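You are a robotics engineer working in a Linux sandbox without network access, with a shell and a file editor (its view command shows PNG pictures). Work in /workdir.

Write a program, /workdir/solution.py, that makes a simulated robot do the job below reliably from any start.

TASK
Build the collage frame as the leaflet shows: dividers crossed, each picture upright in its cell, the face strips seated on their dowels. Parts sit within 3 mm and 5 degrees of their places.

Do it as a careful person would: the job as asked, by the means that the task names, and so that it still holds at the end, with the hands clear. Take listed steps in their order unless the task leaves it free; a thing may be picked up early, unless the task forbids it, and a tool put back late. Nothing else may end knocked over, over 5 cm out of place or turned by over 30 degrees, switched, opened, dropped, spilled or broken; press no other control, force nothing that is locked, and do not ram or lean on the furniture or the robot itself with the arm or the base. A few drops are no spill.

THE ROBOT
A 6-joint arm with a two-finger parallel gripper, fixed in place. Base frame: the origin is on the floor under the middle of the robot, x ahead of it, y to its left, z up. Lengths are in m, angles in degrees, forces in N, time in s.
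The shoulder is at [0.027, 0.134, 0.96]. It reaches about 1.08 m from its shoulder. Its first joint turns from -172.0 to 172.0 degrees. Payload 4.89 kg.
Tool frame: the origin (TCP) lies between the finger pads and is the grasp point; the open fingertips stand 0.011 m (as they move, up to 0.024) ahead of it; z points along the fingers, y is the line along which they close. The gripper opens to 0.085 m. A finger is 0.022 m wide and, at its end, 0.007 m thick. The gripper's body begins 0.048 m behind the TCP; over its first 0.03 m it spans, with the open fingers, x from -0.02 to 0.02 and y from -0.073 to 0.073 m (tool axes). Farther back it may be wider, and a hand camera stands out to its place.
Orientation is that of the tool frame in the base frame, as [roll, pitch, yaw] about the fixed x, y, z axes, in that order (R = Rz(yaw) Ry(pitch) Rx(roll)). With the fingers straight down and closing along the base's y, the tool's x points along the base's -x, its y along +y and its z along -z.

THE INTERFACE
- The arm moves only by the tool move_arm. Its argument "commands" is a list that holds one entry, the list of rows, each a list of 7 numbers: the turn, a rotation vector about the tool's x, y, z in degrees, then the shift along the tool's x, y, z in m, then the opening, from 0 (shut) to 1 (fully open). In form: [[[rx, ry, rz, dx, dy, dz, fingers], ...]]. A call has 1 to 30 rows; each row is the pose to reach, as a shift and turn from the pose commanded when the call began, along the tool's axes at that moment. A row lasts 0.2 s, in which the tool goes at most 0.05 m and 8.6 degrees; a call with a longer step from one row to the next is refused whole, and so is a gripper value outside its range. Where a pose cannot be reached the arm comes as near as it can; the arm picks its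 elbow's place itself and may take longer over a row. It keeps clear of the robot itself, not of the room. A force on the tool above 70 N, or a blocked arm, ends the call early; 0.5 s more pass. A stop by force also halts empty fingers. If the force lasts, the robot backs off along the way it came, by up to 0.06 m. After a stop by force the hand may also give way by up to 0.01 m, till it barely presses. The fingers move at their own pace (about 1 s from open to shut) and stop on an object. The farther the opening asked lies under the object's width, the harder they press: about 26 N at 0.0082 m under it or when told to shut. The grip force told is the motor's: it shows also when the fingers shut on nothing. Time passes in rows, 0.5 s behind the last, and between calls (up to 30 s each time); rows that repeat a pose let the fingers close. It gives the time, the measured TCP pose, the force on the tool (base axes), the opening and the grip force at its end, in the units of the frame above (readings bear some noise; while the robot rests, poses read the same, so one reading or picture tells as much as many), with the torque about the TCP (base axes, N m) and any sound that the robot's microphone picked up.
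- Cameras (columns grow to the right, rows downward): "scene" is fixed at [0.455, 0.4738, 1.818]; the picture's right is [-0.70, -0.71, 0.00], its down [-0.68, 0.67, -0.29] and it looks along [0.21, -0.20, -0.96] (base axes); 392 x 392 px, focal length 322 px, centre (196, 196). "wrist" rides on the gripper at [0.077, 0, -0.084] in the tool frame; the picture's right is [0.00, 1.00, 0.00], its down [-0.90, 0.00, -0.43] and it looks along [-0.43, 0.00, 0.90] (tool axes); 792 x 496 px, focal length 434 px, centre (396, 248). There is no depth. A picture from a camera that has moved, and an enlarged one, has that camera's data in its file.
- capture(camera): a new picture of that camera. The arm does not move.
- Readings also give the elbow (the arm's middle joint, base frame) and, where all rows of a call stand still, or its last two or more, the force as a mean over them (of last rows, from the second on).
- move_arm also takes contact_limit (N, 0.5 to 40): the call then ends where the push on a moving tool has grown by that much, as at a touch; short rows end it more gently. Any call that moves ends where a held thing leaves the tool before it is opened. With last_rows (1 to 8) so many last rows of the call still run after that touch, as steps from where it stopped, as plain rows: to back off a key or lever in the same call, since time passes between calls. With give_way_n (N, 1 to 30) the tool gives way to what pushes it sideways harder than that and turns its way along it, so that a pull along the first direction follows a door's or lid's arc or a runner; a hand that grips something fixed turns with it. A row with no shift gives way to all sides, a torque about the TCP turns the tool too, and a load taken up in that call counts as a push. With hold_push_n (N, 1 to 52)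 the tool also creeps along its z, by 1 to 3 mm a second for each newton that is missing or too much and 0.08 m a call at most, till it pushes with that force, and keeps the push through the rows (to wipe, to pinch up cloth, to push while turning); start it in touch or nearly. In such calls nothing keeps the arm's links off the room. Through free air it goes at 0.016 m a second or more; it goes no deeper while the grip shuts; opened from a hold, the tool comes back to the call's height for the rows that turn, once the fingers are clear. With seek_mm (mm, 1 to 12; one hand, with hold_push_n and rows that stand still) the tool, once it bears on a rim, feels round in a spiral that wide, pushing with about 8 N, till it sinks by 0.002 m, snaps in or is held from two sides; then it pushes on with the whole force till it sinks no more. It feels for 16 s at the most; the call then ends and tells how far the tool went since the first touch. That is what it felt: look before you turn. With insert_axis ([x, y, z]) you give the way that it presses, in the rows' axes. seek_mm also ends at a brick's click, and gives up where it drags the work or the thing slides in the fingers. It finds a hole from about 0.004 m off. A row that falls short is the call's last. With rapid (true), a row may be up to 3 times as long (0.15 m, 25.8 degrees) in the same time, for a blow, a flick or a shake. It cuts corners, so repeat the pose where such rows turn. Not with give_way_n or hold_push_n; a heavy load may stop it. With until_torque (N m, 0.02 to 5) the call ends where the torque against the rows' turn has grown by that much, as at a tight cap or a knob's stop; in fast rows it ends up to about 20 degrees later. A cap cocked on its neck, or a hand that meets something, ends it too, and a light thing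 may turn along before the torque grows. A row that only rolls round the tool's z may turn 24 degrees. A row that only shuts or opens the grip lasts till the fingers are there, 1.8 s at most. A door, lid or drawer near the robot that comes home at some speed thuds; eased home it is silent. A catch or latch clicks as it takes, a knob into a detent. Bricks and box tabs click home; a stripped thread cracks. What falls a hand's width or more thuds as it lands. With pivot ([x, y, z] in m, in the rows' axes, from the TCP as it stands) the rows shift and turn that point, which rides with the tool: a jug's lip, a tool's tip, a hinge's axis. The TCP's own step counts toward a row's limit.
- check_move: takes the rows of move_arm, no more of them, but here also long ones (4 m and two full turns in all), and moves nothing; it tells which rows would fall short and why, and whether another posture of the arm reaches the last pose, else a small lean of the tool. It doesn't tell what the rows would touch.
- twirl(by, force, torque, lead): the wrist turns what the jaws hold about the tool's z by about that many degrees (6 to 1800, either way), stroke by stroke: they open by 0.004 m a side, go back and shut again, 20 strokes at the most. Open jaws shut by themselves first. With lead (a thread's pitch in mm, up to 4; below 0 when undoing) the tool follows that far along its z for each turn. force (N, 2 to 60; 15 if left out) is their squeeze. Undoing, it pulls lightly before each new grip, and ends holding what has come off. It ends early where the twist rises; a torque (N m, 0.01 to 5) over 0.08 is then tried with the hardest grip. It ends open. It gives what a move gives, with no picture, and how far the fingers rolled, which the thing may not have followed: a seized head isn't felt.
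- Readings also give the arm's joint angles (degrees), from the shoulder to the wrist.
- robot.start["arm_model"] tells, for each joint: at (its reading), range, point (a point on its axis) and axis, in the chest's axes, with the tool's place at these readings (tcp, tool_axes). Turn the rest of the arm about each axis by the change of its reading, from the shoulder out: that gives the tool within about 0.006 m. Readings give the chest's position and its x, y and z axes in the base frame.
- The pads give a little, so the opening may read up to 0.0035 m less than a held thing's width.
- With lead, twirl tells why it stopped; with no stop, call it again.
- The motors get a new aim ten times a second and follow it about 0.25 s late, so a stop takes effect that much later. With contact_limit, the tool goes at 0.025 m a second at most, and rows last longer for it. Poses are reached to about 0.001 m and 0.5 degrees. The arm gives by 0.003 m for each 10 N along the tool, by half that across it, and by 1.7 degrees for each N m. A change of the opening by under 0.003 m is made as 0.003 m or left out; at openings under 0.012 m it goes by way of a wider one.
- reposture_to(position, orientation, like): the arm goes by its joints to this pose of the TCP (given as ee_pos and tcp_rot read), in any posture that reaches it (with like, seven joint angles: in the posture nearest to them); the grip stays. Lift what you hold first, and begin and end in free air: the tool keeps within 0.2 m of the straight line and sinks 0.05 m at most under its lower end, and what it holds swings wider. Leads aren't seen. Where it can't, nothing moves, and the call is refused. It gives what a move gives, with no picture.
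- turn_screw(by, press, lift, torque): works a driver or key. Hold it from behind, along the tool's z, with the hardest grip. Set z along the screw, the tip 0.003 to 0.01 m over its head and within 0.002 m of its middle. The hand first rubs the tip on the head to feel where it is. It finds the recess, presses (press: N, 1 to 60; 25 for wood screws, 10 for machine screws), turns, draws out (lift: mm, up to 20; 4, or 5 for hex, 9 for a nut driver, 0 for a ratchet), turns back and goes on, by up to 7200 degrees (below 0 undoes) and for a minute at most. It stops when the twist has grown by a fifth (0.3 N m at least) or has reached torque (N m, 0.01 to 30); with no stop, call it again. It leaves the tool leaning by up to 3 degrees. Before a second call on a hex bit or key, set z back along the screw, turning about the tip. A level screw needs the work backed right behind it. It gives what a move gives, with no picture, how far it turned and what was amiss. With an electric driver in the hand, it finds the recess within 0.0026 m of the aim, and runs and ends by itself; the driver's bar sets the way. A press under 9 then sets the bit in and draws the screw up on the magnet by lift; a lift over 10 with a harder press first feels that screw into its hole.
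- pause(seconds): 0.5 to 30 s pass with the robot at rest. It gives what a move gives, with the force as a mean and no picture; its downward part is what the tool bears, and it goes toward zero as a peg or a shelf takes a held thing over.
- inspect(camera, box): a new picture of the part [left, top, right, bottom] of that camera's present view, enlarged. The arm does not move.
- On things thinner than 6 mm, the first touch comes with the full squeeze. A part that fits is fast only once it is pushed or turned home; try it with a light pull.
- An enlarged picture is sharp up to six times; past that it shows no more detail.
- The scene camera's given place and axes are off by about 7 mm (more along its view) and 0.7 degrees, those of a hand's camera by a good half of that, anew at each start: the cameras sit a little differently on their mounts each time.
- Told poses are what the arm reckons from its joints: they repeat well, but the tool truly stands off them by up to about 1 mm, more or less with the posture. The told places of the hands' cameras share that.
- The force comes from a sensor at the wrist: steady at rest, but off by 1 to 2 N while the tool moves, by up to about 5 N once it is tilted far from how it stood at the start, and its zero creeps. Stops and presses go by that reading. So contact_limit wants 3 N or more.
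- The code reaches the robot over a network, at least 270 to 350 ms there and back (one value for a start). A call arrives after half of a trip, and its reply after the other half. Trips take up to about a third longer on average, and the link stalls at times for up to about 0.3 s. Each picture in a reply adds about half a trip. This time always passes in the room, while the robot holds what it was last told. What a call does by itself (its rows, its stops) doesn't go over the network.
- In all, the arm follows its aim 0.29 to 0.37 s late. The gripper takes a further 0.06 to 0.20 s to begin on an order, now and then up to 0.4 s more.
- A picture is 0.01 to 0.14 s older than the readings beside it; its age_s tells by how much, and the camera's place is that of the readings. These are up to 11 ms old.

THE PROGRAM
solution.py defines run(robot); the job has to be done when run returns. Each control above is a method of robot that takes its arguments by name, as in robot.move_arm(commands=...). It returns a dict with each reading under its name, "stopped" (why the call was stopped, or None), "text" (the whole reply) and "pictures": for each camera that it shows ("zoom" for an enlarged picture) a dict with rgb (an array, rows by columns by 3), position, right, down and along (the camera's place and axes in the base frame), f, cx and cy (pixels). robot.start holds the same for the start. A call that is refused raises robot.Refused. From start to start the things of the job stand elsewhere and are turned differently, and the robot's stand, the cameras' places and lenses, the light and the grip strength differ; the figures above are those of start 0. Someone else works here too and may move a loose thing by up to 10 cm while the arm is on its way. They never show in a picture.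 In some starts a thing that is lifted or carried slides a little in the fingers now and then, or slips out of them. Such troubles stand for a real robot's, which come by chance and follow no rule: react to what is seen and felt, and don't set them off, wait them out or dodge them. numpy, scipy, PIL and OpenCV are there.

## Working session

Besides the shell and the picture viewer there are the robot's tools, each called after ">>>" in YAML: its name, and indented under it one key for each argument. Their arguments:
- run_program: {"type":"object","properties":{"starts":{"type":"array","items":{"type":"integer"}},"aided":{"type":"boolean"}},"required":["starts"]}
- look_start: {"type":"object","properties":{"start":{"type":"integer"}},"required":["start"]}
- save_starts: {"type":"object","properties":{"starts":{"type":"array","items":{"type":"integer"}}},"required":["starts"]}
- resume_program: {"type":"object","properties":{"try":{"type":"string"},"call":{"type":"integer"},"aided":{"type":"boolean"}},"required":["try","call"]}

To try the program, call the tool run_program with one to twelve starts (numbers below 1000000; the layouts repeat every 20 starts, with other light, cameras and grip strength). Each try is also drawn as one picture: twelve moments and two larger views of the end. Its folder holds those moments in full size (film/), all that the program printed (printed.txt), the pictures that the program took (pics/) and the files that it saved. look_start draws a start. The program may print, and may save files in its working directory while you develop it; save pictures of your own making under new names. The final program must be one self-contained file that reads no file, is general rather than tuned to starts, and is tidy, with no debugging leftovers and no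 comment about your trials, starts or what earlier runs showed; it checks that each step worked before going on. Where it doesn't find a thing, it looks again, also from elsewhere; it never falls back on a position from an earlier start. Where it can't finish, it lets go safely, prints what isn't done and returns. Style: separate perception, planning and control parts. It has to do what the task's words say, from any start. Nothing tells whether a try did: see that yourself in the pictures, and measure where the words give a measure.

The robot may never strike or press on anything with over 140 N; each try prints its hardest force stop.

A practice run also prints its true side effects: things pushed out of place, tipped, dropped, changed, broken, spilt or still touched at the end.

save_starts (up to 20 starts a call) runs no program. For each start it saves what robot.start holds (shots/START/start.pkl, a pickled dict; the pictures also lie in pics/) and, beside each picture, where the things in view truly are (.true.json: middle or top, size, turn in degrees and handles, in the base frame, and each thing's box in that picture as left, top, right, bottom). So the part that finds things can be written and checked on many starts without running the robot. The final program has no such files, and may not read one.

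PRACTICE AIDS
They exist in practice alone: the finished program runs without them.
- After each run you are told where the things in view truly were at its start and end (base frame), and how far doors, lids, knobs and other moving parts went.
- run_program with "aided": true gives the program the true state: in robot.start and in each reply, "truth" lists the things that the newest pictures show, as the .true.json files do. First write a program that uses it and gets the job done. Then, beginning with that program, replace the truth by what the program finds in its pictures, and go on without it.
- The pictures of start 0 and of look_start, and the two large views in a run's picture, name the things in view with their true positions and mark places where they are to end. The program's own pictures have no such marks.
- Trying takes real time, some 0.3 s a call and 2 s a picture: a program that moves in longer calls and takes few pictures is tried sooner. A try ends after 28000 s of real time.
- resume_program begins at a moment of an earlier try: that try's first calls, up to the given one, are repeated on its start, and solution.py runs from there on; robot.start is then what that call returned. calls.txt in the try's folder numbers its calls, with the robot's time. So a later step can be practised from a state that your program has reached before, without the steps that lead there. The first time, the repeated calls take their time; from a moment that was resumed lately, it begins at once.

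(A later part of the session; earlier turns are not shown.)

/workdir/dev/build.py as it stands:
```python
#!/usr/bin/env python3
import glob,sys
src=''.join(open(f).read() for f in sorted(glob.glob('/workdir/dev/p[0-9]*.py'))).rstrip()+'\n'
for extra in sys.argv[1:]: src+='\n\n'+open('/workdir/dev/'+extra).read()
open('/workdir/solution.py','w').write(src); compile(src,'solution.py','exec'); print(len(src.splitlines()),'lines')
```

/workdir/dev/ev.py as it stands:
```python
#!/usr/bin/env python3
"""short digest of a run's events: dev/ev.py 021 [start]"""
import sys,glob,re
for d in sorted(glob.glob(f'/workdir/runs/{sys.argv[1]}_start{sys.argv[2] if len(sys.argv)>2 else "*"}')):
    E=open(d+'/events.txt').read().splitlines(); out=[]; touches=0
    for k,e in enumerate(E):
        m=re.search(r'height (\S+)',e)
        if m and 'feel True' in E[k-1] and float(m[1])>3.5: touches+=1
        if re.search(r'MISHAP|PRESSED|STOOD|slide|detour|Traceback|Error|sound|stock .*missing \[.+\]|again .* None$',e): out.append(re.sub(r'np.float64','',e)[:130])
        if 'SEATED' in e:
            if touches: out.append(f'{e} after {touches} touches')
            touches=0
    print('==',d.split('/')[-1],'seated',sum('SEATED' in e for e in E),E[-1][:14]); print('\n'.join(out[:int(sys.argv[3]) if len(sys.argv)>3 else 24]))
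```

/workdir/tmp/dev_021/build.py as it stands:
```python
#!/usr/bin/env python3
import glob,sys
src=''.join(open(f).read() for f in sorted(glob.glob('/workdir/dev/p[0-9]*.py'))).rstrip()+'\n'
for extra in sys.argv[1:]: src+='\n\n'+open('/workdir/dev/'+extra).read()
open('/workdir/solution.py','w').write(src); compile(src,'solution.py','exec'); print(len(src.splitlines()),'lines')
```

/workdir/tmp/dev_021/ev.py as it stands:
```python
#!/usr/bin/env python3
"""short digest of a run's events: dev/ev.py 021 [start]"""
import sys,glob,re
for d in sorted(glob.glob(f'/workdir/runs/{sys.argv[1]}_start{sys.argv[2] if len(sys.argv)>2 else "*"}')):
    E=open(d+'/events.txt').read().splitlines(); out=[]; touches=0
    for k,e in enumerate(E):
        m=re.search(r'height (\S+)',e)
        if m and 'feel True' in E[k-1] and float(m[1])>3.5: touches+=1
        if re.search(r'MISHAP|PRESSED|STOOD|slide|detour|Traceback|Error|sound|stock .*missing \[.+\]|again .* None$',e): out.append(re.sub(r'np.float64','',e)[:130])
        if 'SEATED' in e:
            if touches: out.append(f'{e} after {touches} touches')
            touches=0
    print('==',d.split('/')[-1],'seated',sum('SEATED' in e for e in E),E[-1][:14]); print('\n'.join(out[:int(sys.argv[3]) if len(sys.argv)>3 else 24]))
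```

```bash
cd /workdir; ls tmp/bench*.pkl; (timeout 560 python3 dev/t_plan.py 0 2 3 5 10 11 12 > tmp/p1.txt 2>&1 &  timeout 560 python3 dev/t_plan.py 13 15 16 18 19 1 7 > tmp/p2.txt 2>&1; wait); cat tmp/p1.txt tmp/p2.txt | sed 's/np.float64//g; s/array//g' | cut -c1-170
```

```text
tmp/bench0.pkl
tmp/bench1.pkl
tmp/bench10.pkl
tmp/bench11.pkl
tmp/bench12.pkl
tmp/bench13.pkl
tmp/bench15.pkl
tmp/bench16.pkl
tmp/bench18.pkl
tmp/bench19.pkl
tmp/bench2.pkl
tmp/bench3.pkl
tmp/bench5.pkl
tmp/bench7.pkl
0 short divider direct cost 3.2 t 0.2
0 pink picture direct cost 3.1 t 0.3
2 long divider lean 1 [-0.2089  0.037  -0.0222] detour ((6.4), ([-0.069, -0.21 , -0.013]), 0, 0) t 3.0
3 long face strip lean 93 [ 0.0547  0.4591 -0.0139] detour ((0.0), ([0.    , 0.344 , 0.0051]), 24, 66) t 0.3
5 long face strip lean 90 [-0.0204  0.4637 -0.0133] detour ((5.0), ([0.    , 0.344 , 0.0072]), 40, 54) t 1.3
10 no pink picture
11 long face strip lean 177 [-0.0342  0.4738 -0.0211] detour ((4.5), ([0.    , 0.332 , 0.0092]), 115, 65) t 1.1
11 long face strip lean 90 [-0.      0.332   0.0059] detour ((0.0), ([-0.    ,  0.332 ,  0.0063]), 32, 58) t 0.8
12 short divider lean 90 [ 0.0221  0.4417 -0.0272] detour None t 1.1
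   slide [-0.0004  0.012   0.    ] t 0.0
12 short divider edge 3.2 [ 0.5839 -0.081   0.9596] t 0.1
13 short divider direct cost 3.4 t 0.2
13 brown picture lean 13 [ 0.1364 -0.2665 -0.0128] detour ((2.1), ([ 0.075 , -0.27  , -0.0111]), 0, 8) t 0.9
13 no pink picture
15 long face strip lean 151 [ 0.0559  0.4348 -0.0119] detour None t 0.6
   slide None t 0.0
16 long divider edge 2.0 [ 0.6356 -0.0326  0.9589] t 0.2
16 short divider edge 5.65 [ 0.6356 -0.0326  0.9589] t 0.1
18 long divider lean 93 [-0.2163 -0.1032 -0.0265] detour ((6.5), ([-0.093, -0.15 , -0.018]), 90, 0) t 1.7
18 long divider edge 3.45 [ 0.635  -0.0308  0.9594] t 0.1
18 yellow picture direct cost 3.2 t 0.1
18 long face strip direct cost 5.0 t 0.1
19 no short face strip
1 yellow picture direct cost 4.7 t 0.1
1 long face strip direct cost 3.2 t 0.0
```

```bash
cd /workdir; python3 dev/build.py d_log.py; python3 -m pyflakes solution.py 2>/dev/null | head
```

```text
2062 lines
```

>>> run_program:
  starts: [20,22,25,30,33,35,38,39]
  aided: true

```text
start 20: the program ran to its end; ended at 1347 s after 591 calls; force stops 0; side effects: none; picture: runs/026_start20/film.png
truly, at the start (base frame, m): long divider middle [0.575, 0.218, 0.756], turned -90.0 degrees; long divider middle [0.52, 0.299, 0.756], turned -110.0 degrees; short divider middle [0.532, 0.587, 0.756], turned 85.0 degrees; short divider middle [0.679, 0.645, 0.756], turned -3.0 degrees; picture block middle [0.672, -0.2, 0.758], turned -75.0 degrees; picture block middle [0.526, 0.05, 0.758], turned 19.0 degrees; picture block middle [0.585, -0.112, 0.758], turned 75.0 degrees; picture block middle [0.775, 0.046, 0.758], turned 178.0 degrees; picture block middle [0.583, -0.221, 0.756], turned -117.0 degrees;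 picture block middle [0.859, -0.155, 0.755], turned 178.0 degrees; picture block middle [0.746, -0.067, 0.758], turned -114.0 degrees; picture block middle [0.653, 0.01, 0.758], turned -49.0 degrees; picture block middle [0.854, -0.041, 0.756], turned -139.0 degrees; long face strip middle [0.715, 0.406, 0.764], turned 0.0 degrees; short face strip middle [0.715, 0.474, 0.764], turned 0.0 degrees; long face strip middle [0.715, 0.61, 0.764], turned 0.0 degrees
truly, at the end (base frame, m): long divider middle [0.691, 0.218, 0.762], turned -90.0 degrees; long divider middle [0.74, 0.218, 0.762], turned 90.0 degrees; short divider middle [0.715, 0.187, 0.762], turned 0.0 degrees; short divider middle [0.715, 0.249, 0.762], turned 0.0 degrees; picture block middle [0.765, 0.279, 0.764], turned -90.0 degrees; picture block middle [0.765, 0.217, 0.764], turned -90.0 degrees; picture block middle [0.765, 0.157, 0.764], turned -90.0 degrees; picture block middle [0.716, 0.28, 0.764], turned -90.0 degrees; picture block middle [0.715, 0.218, 0.764], turned -90.0 degrees; picture block middle [0.715, 0.157, 0.764], turned -90.0 degrees; picture block middle [0.665, 0.28, 0.764], turned -90.0 degrees; picture block middle [0.666, 0.218, 0.764], turned -90.0 degrees; picture block middle [0.666, 0.156, 0.764], turned -90.0 degrees; long face strip middle [0.802, 0.218, 0.773], turned 90.0 degrees; short face strip middle [0.716, 0.113, 0.773], turned 0.0 degrees; long face strip middle [0.628, 0.218, 0.773], turned -90.0 degrees
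long face strip: the fingers did not close on the long face strip
The frame is built.
filled 17 mishaps 1 real 1401

start 22: the program ran to its end; ended at 1372 s after 594 calls; force stops 0; side effects: none; picture: runs/026_start22/film.png
truly, at the start (base frame, m): long divider middle [0.577, 0.107, 0.756], turned -86.0 degrees; long divider middle [0.506, 0.105, 0.747], turned -93.0 degrees; short divider middle [0.564, 0.421, 0.756], turned 94.0 degrees; short divider middle [0.53, 0.348, 0.756], turned -90.0 degrees; picture block middle [0.681, -0.359, 0.758], turned 119.0 degrees; picture block middle [0.843, -0.215, 0.758], turned 65.0 degrees; picture block middle [0.52, -0.369, 0.757], turned 130.0 degrees; picture block middle [0.782, -0.342, 0.758], turned -79.0 degrees; picture block middle [0.578, -0.099, 0.758], turned -142.0 degrees; picture block middle [0.744, -0.179, 0.758], turned -154.0 degrees; picture block middle [0.684, -0.257, 0.758], turned 142.0 degrees; picture block middle [0.525, -0.214, 0.758], turned -3.0 degrees; picture block middle [0.523, -0.289, 0.758], turned 92.0 degrees; long face strip middle [0.715, 0.256, 0.764], turned 0.0 degrees; short face strip middle [0.763, 0.325, 0.764], turned 174.0 degrees; long face strip middle [0.715, 0.46, 0.764], turned 0.0 degrees
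truly, at the end (base frame, m): long divider middle [0.741, 0.068, 0.762], turned 90.0 degrees; long divider middle [0.691, 0.068, 0.762], turned 90.0 degrees; short divider middle [0.716, 0.099, 0.762], turned 0.0 degrees; short divider middle [0.716, 0.038, 0.762], turned 180.0 degrees; picture block middle [0.765, 0.129, 0.764], turned -90.0 degrees; picture block middle [0.765, 0.069, 0.764], turned -90.0 degrees; picture block middle [0.765, 0.007, 0.764], turned -90.0 degrees; picture block middle [0.716, 0.129, 0.764], turned -89.0 degrees; picture block middle [0.715, 0.069, 0.764], turned -90.0 degrees; picture block middle [0.717, 0.007, 0.764], turned -90.0 degrees; picture block middle [0.665, 0.13, 0.764], turned -90.0 degrees; picture block middle [0.667, 0.069, 0.764], turned -89.0 degrees; picture block middle [0.667, 0.008, 0.764], turned -90.0 degrees; long face strip middle [0.629, 0.069, 0.773], turned -90.0 degrees; short face strip middle [0.716, 0.173, 0.773], turned 180.0 degrees; long face strip middle [0.803, 0.068, 0.773], turned 90.0 degrees
purple picture: the purple picture has moved
The frame is built.
filled 17 mishaps 1 real 1425

start 25: the program ran to its end; ended at 1232 s after 539 calls; force stops 0; side effects: none; picture: runs/026_start25/film.png
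truly, at the start (base frame, m): long divider middle [0.625, 0.218, 0.756], turned -90.0 degrees; long divider middle [0.585, 0.218, 0.756], turned -90.0 degrees; short divider middle [0.615, 0.498, 0.756], turned -90.0 degrees; short divider middle [0.58, 0.498, 0.756], turned -90.0 degrees; picture block middle [0.719, -0.192, 0.758], turned 151.0 degrees; picture block middle [0.733, -0.078, 0.758], turned -108.0 degrees; picture block middle [0.908, -0.051, 0.756], turned -139.0 degrees; picture block middle [0.901, -0.142, 0.757], turned 35.0 degrees; picture block middle [0.609, -0.16, 0.758], turned -168.0 degrees; picture block middle [0.785, 0.012, 0.758], turned -20.0 degrees; picture block middle [0.809, -0.119, 0.758], turned 85.0 degrees; picture block middle [0.583, 0.073, 0.758], turned 103.0 degrees; picture block middle [0.625, -0.051, 0.758], turned 179.0 degrees; long face strip middle [0.765, 0.406, 0.764], turned 0.0 degrees; short face strip middle [0.765, 0.474, 0.764], turned 0.0 degrees; long face strip middle [0.744, 0.677, 0.755], turned 174.0 degrees
truly, at the end (base frame, m): long divider middle [0.74, 0.218, 0.762], turned -90.0 degrees; long divider middle [0.789, 0.217, 0.762], turned -90.0 degrees; short divider middle [0.764, 0.187, 0.762], turned 180.0 degrees; short divider middle [0.764, 0.248, 0.762], turned 180.0 degrees; picture block middle [0.814, 0.279, 0.764], turned -90.0 degrees; picture block middle [0.814, 0.218, 0.764], turned -90.0 degrees; picture block middle [0.814, 0.156, 0.764], turned -90.0 degrees; picture block middle [0.765, 0.28, 0.764], turned -90.0 degrees; picture block middle [0.764, 0.218, 0.764], turned -90.0 degrees; picture block middle [0.765, 0.157, 0.764], turned -90.0 degrees; picture block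 middle [0.716, 0.28, 0.764], turned -90.0 degrees; picture block middle [0.715, 0.218, 0.764], turned -90.0 degrees; picture block middle [0.716, 0.157, 0.764], turned -90.0 degrees; long face strip middle [0.852, 0.218, 0.773], turned 90.0 degrees; short face strip middle [0.765, 0.113, 0.773], turned 0.0 degrees; long face strip middle [0.678, 0.218, 0.773], turned -90.0 degrees
blue picture: the blue picture has moved
The frame is built.
filled 17 mishaps 1 real 1250

start 30: the program ran to its end; ended at 1566 s after 712 calls; force stops 0; side effects: none; picture: runs/026_start30/film.png
truly, at the start (base frame, m): long divider middle [0.525, 0.168, 0.756], turned -90.0 degrees; long divider middle [0.485, 0.168, 0.756], turned -90.0 degrees; short divider middle [0.515, 0.448, 0.756], turned -90.0 degrees; short divider middle [0.552, 0.317, 0.756], turned 173.0 degrees; picture block middle [0.575, -0.278, 0.754], turned -173.0 degrees; picture block middle [0.638, -0.05, 0.758], turned -7.0 degrees; picture block middle [0.556, -0.057, 0.758], turned -154.0 degrees; picture block middle [0.642, -0.188, 0.758], turned -1.0 degrees; picture block middle [0.47, -0.265, 0.758], turned 33.0 degrees; picture block middle [0.474, 0.017, 0.758], turned 1.0 degrees; picture block middle [0.81, -0.261, 0.755], turned -32.0 degrees; picture block middle [0.775, -0.028, 0.758], turned -175.0 degrees; picture block middle [0.57, -0.188, 0.758], turned -178.0 degrees; long face strip middle [0.665, 0.356, 0.764], turned 0.0 degrees; short face strip middle [0.665, 0.424, 0.764], turned 0.0 degrees; long face strip middle [0.62, 0.602, 0.759], turned -168.0 degrees
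truly, at the end (base frame, m): long divider middle [0.641, 0.168, 0.762], turned -90.0 degrees; long divider middle [0.69, 0.168, 0.762], turned -90.0 degrees; short divider middle [0.665, 0.199, 0.762], turned 180.0 degrees; short divider middle [0.665, 0.137, 0.762], turned 0.0 degrees; picture block middle [0.714, 0.229, 0.764], turned -90.0 degrees; picture block middle [0.714, 0.167, 0.764], turned -90.0 degrees; picture block middle [0.715, 0.106, 0.764], turned -90.0 degrees; picture block middle [0.665, 0.23, 0.764], turned -90.0 degrees; picture block middle [0.665, 0.169, 0.764], turned -90.0 degrees; picture block middle [0.665, 0.106, 0.764], turned -90.0 degrees; picture block middle [0.616, 0.229, 0.764], turned -89.0 degrees; picture block middle [0.616, 0.168, 0.764], turned -90.0 degrees; picture block middle [0.616, 0.106, 0.764], turned -90.0 degrees; long face strip middle [0.578, 0.168, 0.773], turned -90.0 degrees; short face strip middle [0.665, 0.063, 0.773], turned 0.0 degrees; long face strip middle [0.752, 0.167, 0.773], turned 90.0 degrees
short divider: the part slipped out of the fingers
long face strip: the part slipped out of the fingers
short face strip: the part slipped out of the fingers
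long face strip: the part slipped out of the fingers
long face strip: the part slipped out of the fingers
long face strip: the part slipped out of the fingers
The frame is built.
filled 17 mishaps 6 real 1608

start 33: the program ran to its end; ended at 1287 s after 555 calls; force stops 0; side effects: none; picture: runs/026_start33/film.png
truly, at the start (base frame, m): long divider middle [0.584, 0.171, 0.756], turned -103.0 degrees; long divider middle [0.624, -0.02, 0.756], turned 0.0 degrees; short divider middle [0.551, 0.46, 0.747], turned 89.0 degrees; short divider middle [0.58, 0.448, 0.756], turned -90.0 degrees; picture block middle [0.579, -0.169, 0.758], turned 85.0 degrees; picture block middle [0.783, -0.061, 0.758], turned 0.0 degrees; picture block middle [0.658, -0.106, 0.758], turned -36.0 degrees; picture block middle [0.889, -0.196, 0.758], turned -163.0 degrees; picture block middle [0.568, -0.249, 0.758], turned 156.0 degrees; picture block middle [0.574, -0.084, 0.758], turned 93.0 degrees; picture block middle [0.79, -0.137, 0.758], turned -146.0 degrees; picture block middle [0.901, -0.098, 0.757], turned 137.0 degrees; picture block middle [0.826, -0.271, 0.756], turned -169.0 degrees; long face strip middle [0.765, 0.356, 0.764], turned 0.0 degrees; short face strip middle [0.765, 0.424, 0.764], turned 0.0 degrees; long face strip middle [0.787, 0.579, 0.764], turned -171.0 degrees
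truly, at the end (base frame, m): long divider middle [0.741, 0.168, 0.762], turned -90.0 degrees; long divider middle [0.79, 0.168, 0.762], turned 90.0 degrees; short divider middle [0.765, 0.199, 0.762], turned 0.0 degrees; short divider middle [0.765, 0.137, 0.762], turned 180.0 degrees; picture block middle [0.815, 0.229, 0.764], turned -90.0 degrees; picture block middle [0.815, 0.167, 0.764], turned -90.0 degrees; picture block middle [0.814, 0.107, 0.764], turned -90.0 degrees; picture block middle [0.766, 0.23, 0.764], turned -91.0 degrees; picture block middle [0.766, 0.168, 0.764], turned -91.0 degrees; picture block middle [0.766, 0.106, 0.764], turned -90.0 degrees; picture block middle [0.717, 0.229, 0.764], turned -90.0 degrees; picture block middle [0.716, 0.168, 0.764], turned -90.0 degrees; picture block middle [0.717, 0.107, 0.764], turned -90.0 degrees; long face strip middle [0.853, 0.168, 0.773], turned 90.0 degrees; short face strip middle [0.765, 0.063, 0.773], turned 0.0 degrees; long face strip middle [0.678, 0.168, 0.773], turned -90.0 degrees
green picture: the green picture has moved
The frame is built.
filled 17 mishaps 1 real 1328

start 35: the program ran to its end; ended at 1649 s after 693 calls; force stops 0; side effects: none; picture: runs/026_start35/film.png
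truly, at the start (base frame, m): long divider middle [0.625, 0.268, 0.756], turned -90.0 degrees; long divider middle [0.585, 0.268, 0.756], turned -90.0 degrees; short divider middle [0.615, 0.548, 0.756], turned -90.0 degrees; short divider middle [0.58, 0.548, 0.756], turned -90.0 degrees; picture block middle [0.568, -0.02, 0.758], turned 10.0 degrees; picture block middle [0.82, 0.078, 0.758], turned -90.0 degrees; picture block middle [0.731, 0.033, 0.758], turned 87.0 degrees; picture block middle [0.626, -0.171, 0.756], turned -92.0 degrees; picture block middle [0.911, 0.013, 0.755], turned -116.0 degrees; picture block middle [0.904, -0.109, 0.756], turned 92.0 degrees; picture block middle [0.803, -0.004, 0.758], turned 54.0 degrees; picture block middle [0.705, -0.147, 0.758], turned -37.0 degrees; picture block middle [0.573, 0.095, 0.758], turned -101.0 degrees; long face strip middle [0.765, 0.456, 0.764], turned 0.0 degrees; short face strip middle [0.765, 0.524, 0.764], turned 0.0 degrees; long face strip middle [0.82, 0.701, 0.756], turned -21.0 degrees
truly, at the end (base frame, m): long divider middle [0.741, 0.268, 0.762], turned -90.0 degrees; long divider middle [0.791, 0.268, 0.762], turned -90.0 degrees; short divider middle [0.766, 0.299, 0.762], turned 180.0 degrees; short divider middle [0.766, 0.237, 0.762], turned 180.0 degrees; picture block middle [0.815, 0.329, 0.764], turned -90.0 degrees; picture block middle [0.815, 0.269, 0.764], turned -90.0 degrees; picture block middle [0.815, 0.207, 0.764], turned -90.0 degrees; picture block middle [0.766, 0.33, 0.764], turned -90.0 degrees; picture block middle [0.766, 0.269, 0.764], turned -90.0 degrees; picture block middle [0.765, 0.207, 0.764], turned -90.0 degrees; picture block middle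 [0.716, 0.33, 0.764], turned -90.0 degrees; picture block middle [0.715, 0.268, 0.764], turned -90.0 degrees; picture block middle [0.716, 0.207, 0.764], turned -90.0 degrees; long face strip middle [0.852, 0.268, 0.773], turned 90.0 degrees; short face strip middle [0.766, 0.163, 0.773], turned 0.0 degrees; long face strip middle [0.82, 0.702, 0.756], turned -21.0 degrees
long face strip: found no way to take the long face strip
long face strip: found no way to take the long face strip
long face strip: found no way to take the long face strip
long face strip: found no way to take the long face strip
long face strip: found no way to take the long face strip
long face strip: found no way to take the long face strip
long face strip: found no way to take the long face strip
long face strip: found no way to take the long face strip
long face strip: found no way to take the long face strip
Not done: long face strip
filled 16 mishaps 9 real 1647

start 38: the program ran to its end; ended at 2674 s after 1193 calls; force stops 1, the hardest at 70 N; side effects: none; picture: runs/026_start38/film.png
truly, at the start (base frame, m): long divider middle [0.575, 0.218, 0.756], turned -90.0 degrees; long divider middle [0.498, 0.115, 0.742], turned 96.0 degrees; short divider middle [0.565, 0.498, 0.756], turned -90.0 degrees; short divider middle [0.521, 0.328, 0.756], turned -119.0 degrees; picture block middle [0.695, -0.177, 0.758], turned 88.0 degrees; picture block middle [0.774, 0.05, 0.758], turned -7.0 degrees; picture block middle [0.611, -0.063, 0.758], turned 62.0 degrees; picture block middle [0.857, -0.041, 0.756], turned -61.0 degrees; picture block middle [0.519, -0.178, 0.758], turned -93.0 degrees; picture block middle [0.531, -0.07, 0.758], turned -14.0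 degrees; picture block middle [0.761, -0.102, 0.758], turned -173.0 degrees; picture block middle [0.627, 0.022, 0.758], turned -179.0 degrees; picture block middle [0.851, -0.149, 0.757], turned -144.0 degrees; long face strip middle [0.715, 0.406, 0.764], turned 0.0 degrees; short face strip middle [0.715, 0.474, 0.764], turned 0.0 degrees; long face strip middle [0.79, 0.663, 0.76], turned -153.0 degrees
truly, at the end (base frame, m): long divider middle [0.741, 0.218, 0.762], turned 90.0 degrees; long divider middle [0.691, 0.218, 0.762], turned -90.0 degrees; short divider middle [0.716, 0.187, 0.762], turned -180.0 degrees; short divider middle [0.716, 0.248, 0.762], turned -180.0 degrees; picture block middle [0.765, 0.28, 0.764], turned -90.0 degrees; picture block middle [0.765, 0.218, 0.764], turned -90.0 degrees; picture block middle [0.765, 0.157, 0.764], turned -90.0 degrees; picture block middle [0.717, 0.279, 0.764], turned -90.0 degrees; picture block middle [0.716, 0.218, 0.764], turned -90.0 degrees; picture block middle [0.715, 0.156, 0.764], turned -90.0 degrees; picture block middle [0.667, 0.28, 0.764], turned -90.0 degrees; picture block middle [0.666, 0.218, 0.764], turned -90.0 degrees; picture block middle [0.667, 0.157, 0.764], turned -90.0 degrees; long face strip middle [0.803, 0.218, 0.773], turned 90.0 degrees; short face strip middle [0.716, 0.113, 0.773], turned 0.0 degrees; long face strip middle [0.629, 0.218, 0.773], turned -90.0 degrees
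long divider: the long divider did not go in
long divider: the fingers did not close on the long divider
long divider: found no way to take the long divider
long divider: the long divider did not topple in the fingers
long divider: found no room to put the long divider down
long divider: the fingers did not close on the long divider
long divider: no long divider was found
long divider: found no way to take the long divider
long divider: the long divider did not go in
The frame is built.
filled 17 mishaps 11 real 2670

start 39: the program ran to its end; ended at 1455 s after 643 calls; force stops 0; side effects: none; picture: runs/026_start39/film.png
truly, at the start (base frame, m): long divider middle [0.542, 0.075, 0.756], turned 94.0 degrees; long divider middle [0.485, 0.118, 0.756], turned -90.0 degrees; short divider middle [0.515, 0.398, 0.756], turned -90.0 degrees; short divider middle [0.48, 0.398, 0.756], turned -90.0 degrees; picture block middle [0.777, -0.321, 0.756], turned -142.0 degrees; picture block middle [0.536, -0.094, 0.758], turned 154.0 degrees; picture block middle [0.719, -0.052, 0.758], turned 159.0 degrees; picture block middle [0.806, -0.225, 0.755], turned 86.0 degrees; picture block middle [0.515, -0.321, 0.756], turned 5.0 degrees; picture block middle [0.469, -0.248, 0.758], turned 13.0 degrees; picture block middle [0.645, -0.248, 0.758], turned -149.0 degrees; picture block middle [0.64, -0.075, 0.758], turned -11.0 degrees; picture block middle [0.744, -0.145, 0.758], turned -176.0 degrees; long face strip middle [0.665, 0.306, 0.764], turned 0.0 degrees; short face strip middle [0.765, 0.381, 0.759], turned 5.0 degrees; long face strip middle [0.665, 0.51, 0.764], turned 0.0 degrees
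truly, at the end (base frame, m): long divider middle [0.64, 0.118, 0.762], turned 90.0 degrees; long divider middle [0.69, 0.118, 0.762], turned -90.0 degrees; short divider middle [0.665, 0.149, 0.762], turned -180.0 degrees; short divider middle [0.665, 0.088, 0.762], turned -180.0 degrees; picture block middle [0.714, 0.18, 0.764], turned -90.0 degrees; picture block middle [0.715, 0.118, 0.764], turned -90.0 degrees; picture block middle [0.715, 0.058, 0.764], turned -90.0 degrees; picture block middle [0.665, 0.18, 0.764], turned -90.0 degrees; picture block middle [0.665, 0.118, 0.764], turned -90.0 degrees; picture block middle [0.665, 0.057, 0.764], turned -90.0 degrees; picture block middle [0.616, 0.18, 0.764], turned -90.0 degrees; picture block middle [0.615, 0.118, 0.764], turned -90.0 degrees; picture block middle [0.616, 0.056, 0.764], turned -90.0 degrees; long face strip middle [0.752, 0.118, 0.773], turned 90.0 degrees; short face strip middle [0.665, 0.223, 0.773], turned 180.0 degrees; long face strip middle [0.578, 0.118, 0.773], turned -90.0 degrees
red picture: the part slipped out of the fingers
pink picture: the part slipped out of the fingers
pink picture: the part slipped out of the fingers
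short face strip: found no free way for the arm
short face strip: the part slipped out of the fingers
The frame is built.
filled 17 mishaps 5 real 1449
```

```bash
cd /workdir; cp solution.py tmp/sol_026.py; python3 dev/ev.py 026 '*' 30
```

```text
== 026_start20 seated 17 [587 1338s] SE
[195 446s] SEATED blue picture after 1 touches
[404 891s]  again long face strip [114, 115] None
[461 1034s] SEATED long face strip after 4 touches
[497 1116s] MISHAP the fingers did not close on the long face strip
[509 1139s]  again short face strip [142, 144, 141, 143] None
[509 1139s]  again long face strip [142, 144, 143, 141] None
[509 1139s] stock 1 missing ['long face strip']
== 026_start22 seated 17 [590 1361s] SE
[45 83s] stock 16 missing ['short face strip']
[77 184s]  detour ((5.4), [-69.0, -210.0, -13.0, 0.0, -0.0, 45.0])
[178 424s] SEATED short divider after 1 touches
[393 905s]  PRESSED
[406 930s] MISHAP the purple picture has moved
[418 952s]  again purple picture [118, 116, 117, 115] None
[418 952s] stock 3 missing ['purple picture', 'short face strip']
[510 1170s]  PRESSED
[515 1179s] SEATED long face strip after 1 touches
== 026_start25 seated 17 [535 1222s] SE
[159 360s] MISHAP the blue picture has moved
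[171 382s]  again blue picture [56, 54, 55, 53] None
[401 885s]  PRESSED
[495 1116s]  detour ((5.0), [-0.0, 344.0, 7.21, 0.0, 61.56, 169.14])
== 026_start30 seated 17 [708 1557s] SE
[45 77s] stock 16 missing ['pink picture']
[88 203s] SEATED long divider after 1 touches
[130 293s] MISHAP the part slipped out of the fingers
[142 315s] stock 14 missing ['pink picture']
[177 397s] SEATED short divider after 1 touches
[476 1002s] MISHAP the part slipped out of the fingers
[499 1053s] MISHAP the part slipped out of the fingers
[600 1287s]  detour ((6.0), [-0.0, 284.0, 7.24, 0.0, 151.81, 96.71])
[607 1309s] MISHAP the part slipped out of the fingers
[624 1347s]  detour ((0.0), [-0.0, 284.0, 7.24, 0.0, 151.81, 96.71])
[640 1390s]  detour ((0.5), [0.0, 200.0, 5.12, 24.0, 0.0, 0.0])
[648 1415s] MISHAP the part slipped out of the fingers
[665 1453s]  detour ((2.4), [-0.0, 284.0, 7.24, 0.0, 151.81, 96.71])
[672 1476s] MISHAP the part slipped out of the fingers
== 026_start33 seated 17 [551 1276s] SE
[167 397s] SEATED short divider after 1 touches
[226 532s] MISHAP the green picture has moved
[238 554s]  again green picture [69, 71, 70, 68] None
[395 895s]  detour ((2.1), [75.0, -270.0, -11.15, 0.0, 0.0, 135.0])
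[464 1065s] SEATED long face strip after 1 touches
[546 1266s]  PRESSED
== 026_start35 seated 16 [689 1637s] st
[100 248s] SEATED long divider after 2 touches
[134 320s] SEATED long divider after 1 touches
[484 1135s] SEATED long face strip after 4 touches
[541 1276s]  detour None
[541 1276s]  slide None
[541 1276s] MISHAP found no way to take the long face strip
[558 1318s]  detour None
[558 1318s]  slide None
[558 1318s] MISHAP found no way to take the long face strip
[575 1359s]  detour None
[575 1359s]  slide None
[575 1359s] MISHAP found no way to take the long face strip
[592 1401s]  detour None
[592 1401s]  slide None
[592 1401s] MISHAP found no way to take the long face strip
[609 1443s]  detour None
[609 1443s]  slide None
[609 1443s] MISHAP found no way to take the long face strip
[626 1485s]  detour None
[626 1485s]  slide None
[626 1485s] MISHAP found no way to take the long face strip
[643 1526s]  detour None
[643 1526s]  slide None
[643 1526s] MISHAP found no way to take the long face strip
[660 1568s]  detour None
[660 1568s]  slide None
[660 1568s] MISHAP found no way to take the long face strip
[677 1610s]  detour None
[677 1610s]  slide None
[677 1610s] MISHAP found no way to take the long face strip
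== 026_start38 seated 17 [1189 2665s] S
[45 78s] stock 16 missing ['pink picture']
[153 348s] MISHAP the long divider did not go in
[195 441s] SEATED long divider after 10 touches
[200 449s]  detour ((7.7), [-93.0, -150.0, -18.0, -0.0, -127.28, 127.28])
[205 464s] MISHAP the fingers did not close on the long divider
[222 498s]  detour None
[222 498s]  slide None
[222 498s] MISHAP found no way to take the long divider
[253 568s] MISHAP the long divider did not topple in the fingers
[265 594s]  again teal picture [67, 64] None
[284 648s] MISHAP found no room to put the long divider down
[285 652s] MISHAP found no room to put the long divider down
[304 700s]  again long divider [76, 77] None
[312 715s] stock 15 missing ['long divider']
[351 799s] MISHAP the fingers did not close on the long divider
[363 820s]  again long divider [102, 101, 103, 100] None
[368 834s]  again long divider [104, 105] None
[380 865s]  again long divider [110, 111] None
[392 890s]  again long divider [116, 117] None
[404 916s]  again long divider [122, 123] None
[417 948s]  again long divider [128, 129] None
[425 966s] MISHAP no long divider was found
[442 998s]  again long divider [138, 139] None
[455 1029s]  again long divider [144, 145] None
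[467 1057s]  again long divider [150, 151] None
[479 1081s]  detour None
[479 1081s]  slide None
[479 1081s] MISHAP found no way to take the long divider
[491 1104s]  again long divider [159, 158, 161, 160] None
[496 1120s]  again long divider [162, 163] None
== 026_start39 seated 17 [639 1444s] SE
[45 81s] stock 16 missing ['pink picture']
[107 248s] SEATED long divider after 1 touches
[171 392s] SEATED short divider after 1 touches
[280 635s] MISHAP the part slipped out of the fingers
[411 923s] MISHAP the part slipped out of the fingers
[434 970s] MISHAP the part slipped out of the fingers
[555 1243s] MISHAP found no free way for the arm
[586 1312s] MISHAP the part slipped out of the fingers
[603 1354s]  detour ((0.0), [-0.0, 236.0, 0.0, 0.0, 0.0, 0.0])
```

```bash
cd /workdir; ls; wc -l dev/p*.py solution.py
```

```text
dev
pics
runs
shots
solution.py
start0
tmp
v
    14 dev/p0_head.py
    76 dev/p1_pose.py
   204 dev/p2_shapes.py
   135 dev/p2b_kit.py
   205 dev/p3a_view.py
   152 dev/p3b_fit.py
   254 dev/p3c_find.py
    84 dev/p3d_track.py
    64 dev/p4_kin.py
    82 dev/p4b_route.py
   217 dev/p4c_grasp.py
    88 dev/p5_arm.py
   116 dev/p6_job.py
   298 dev/p7_build.py
  2062 solution.py
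  4051 total
```

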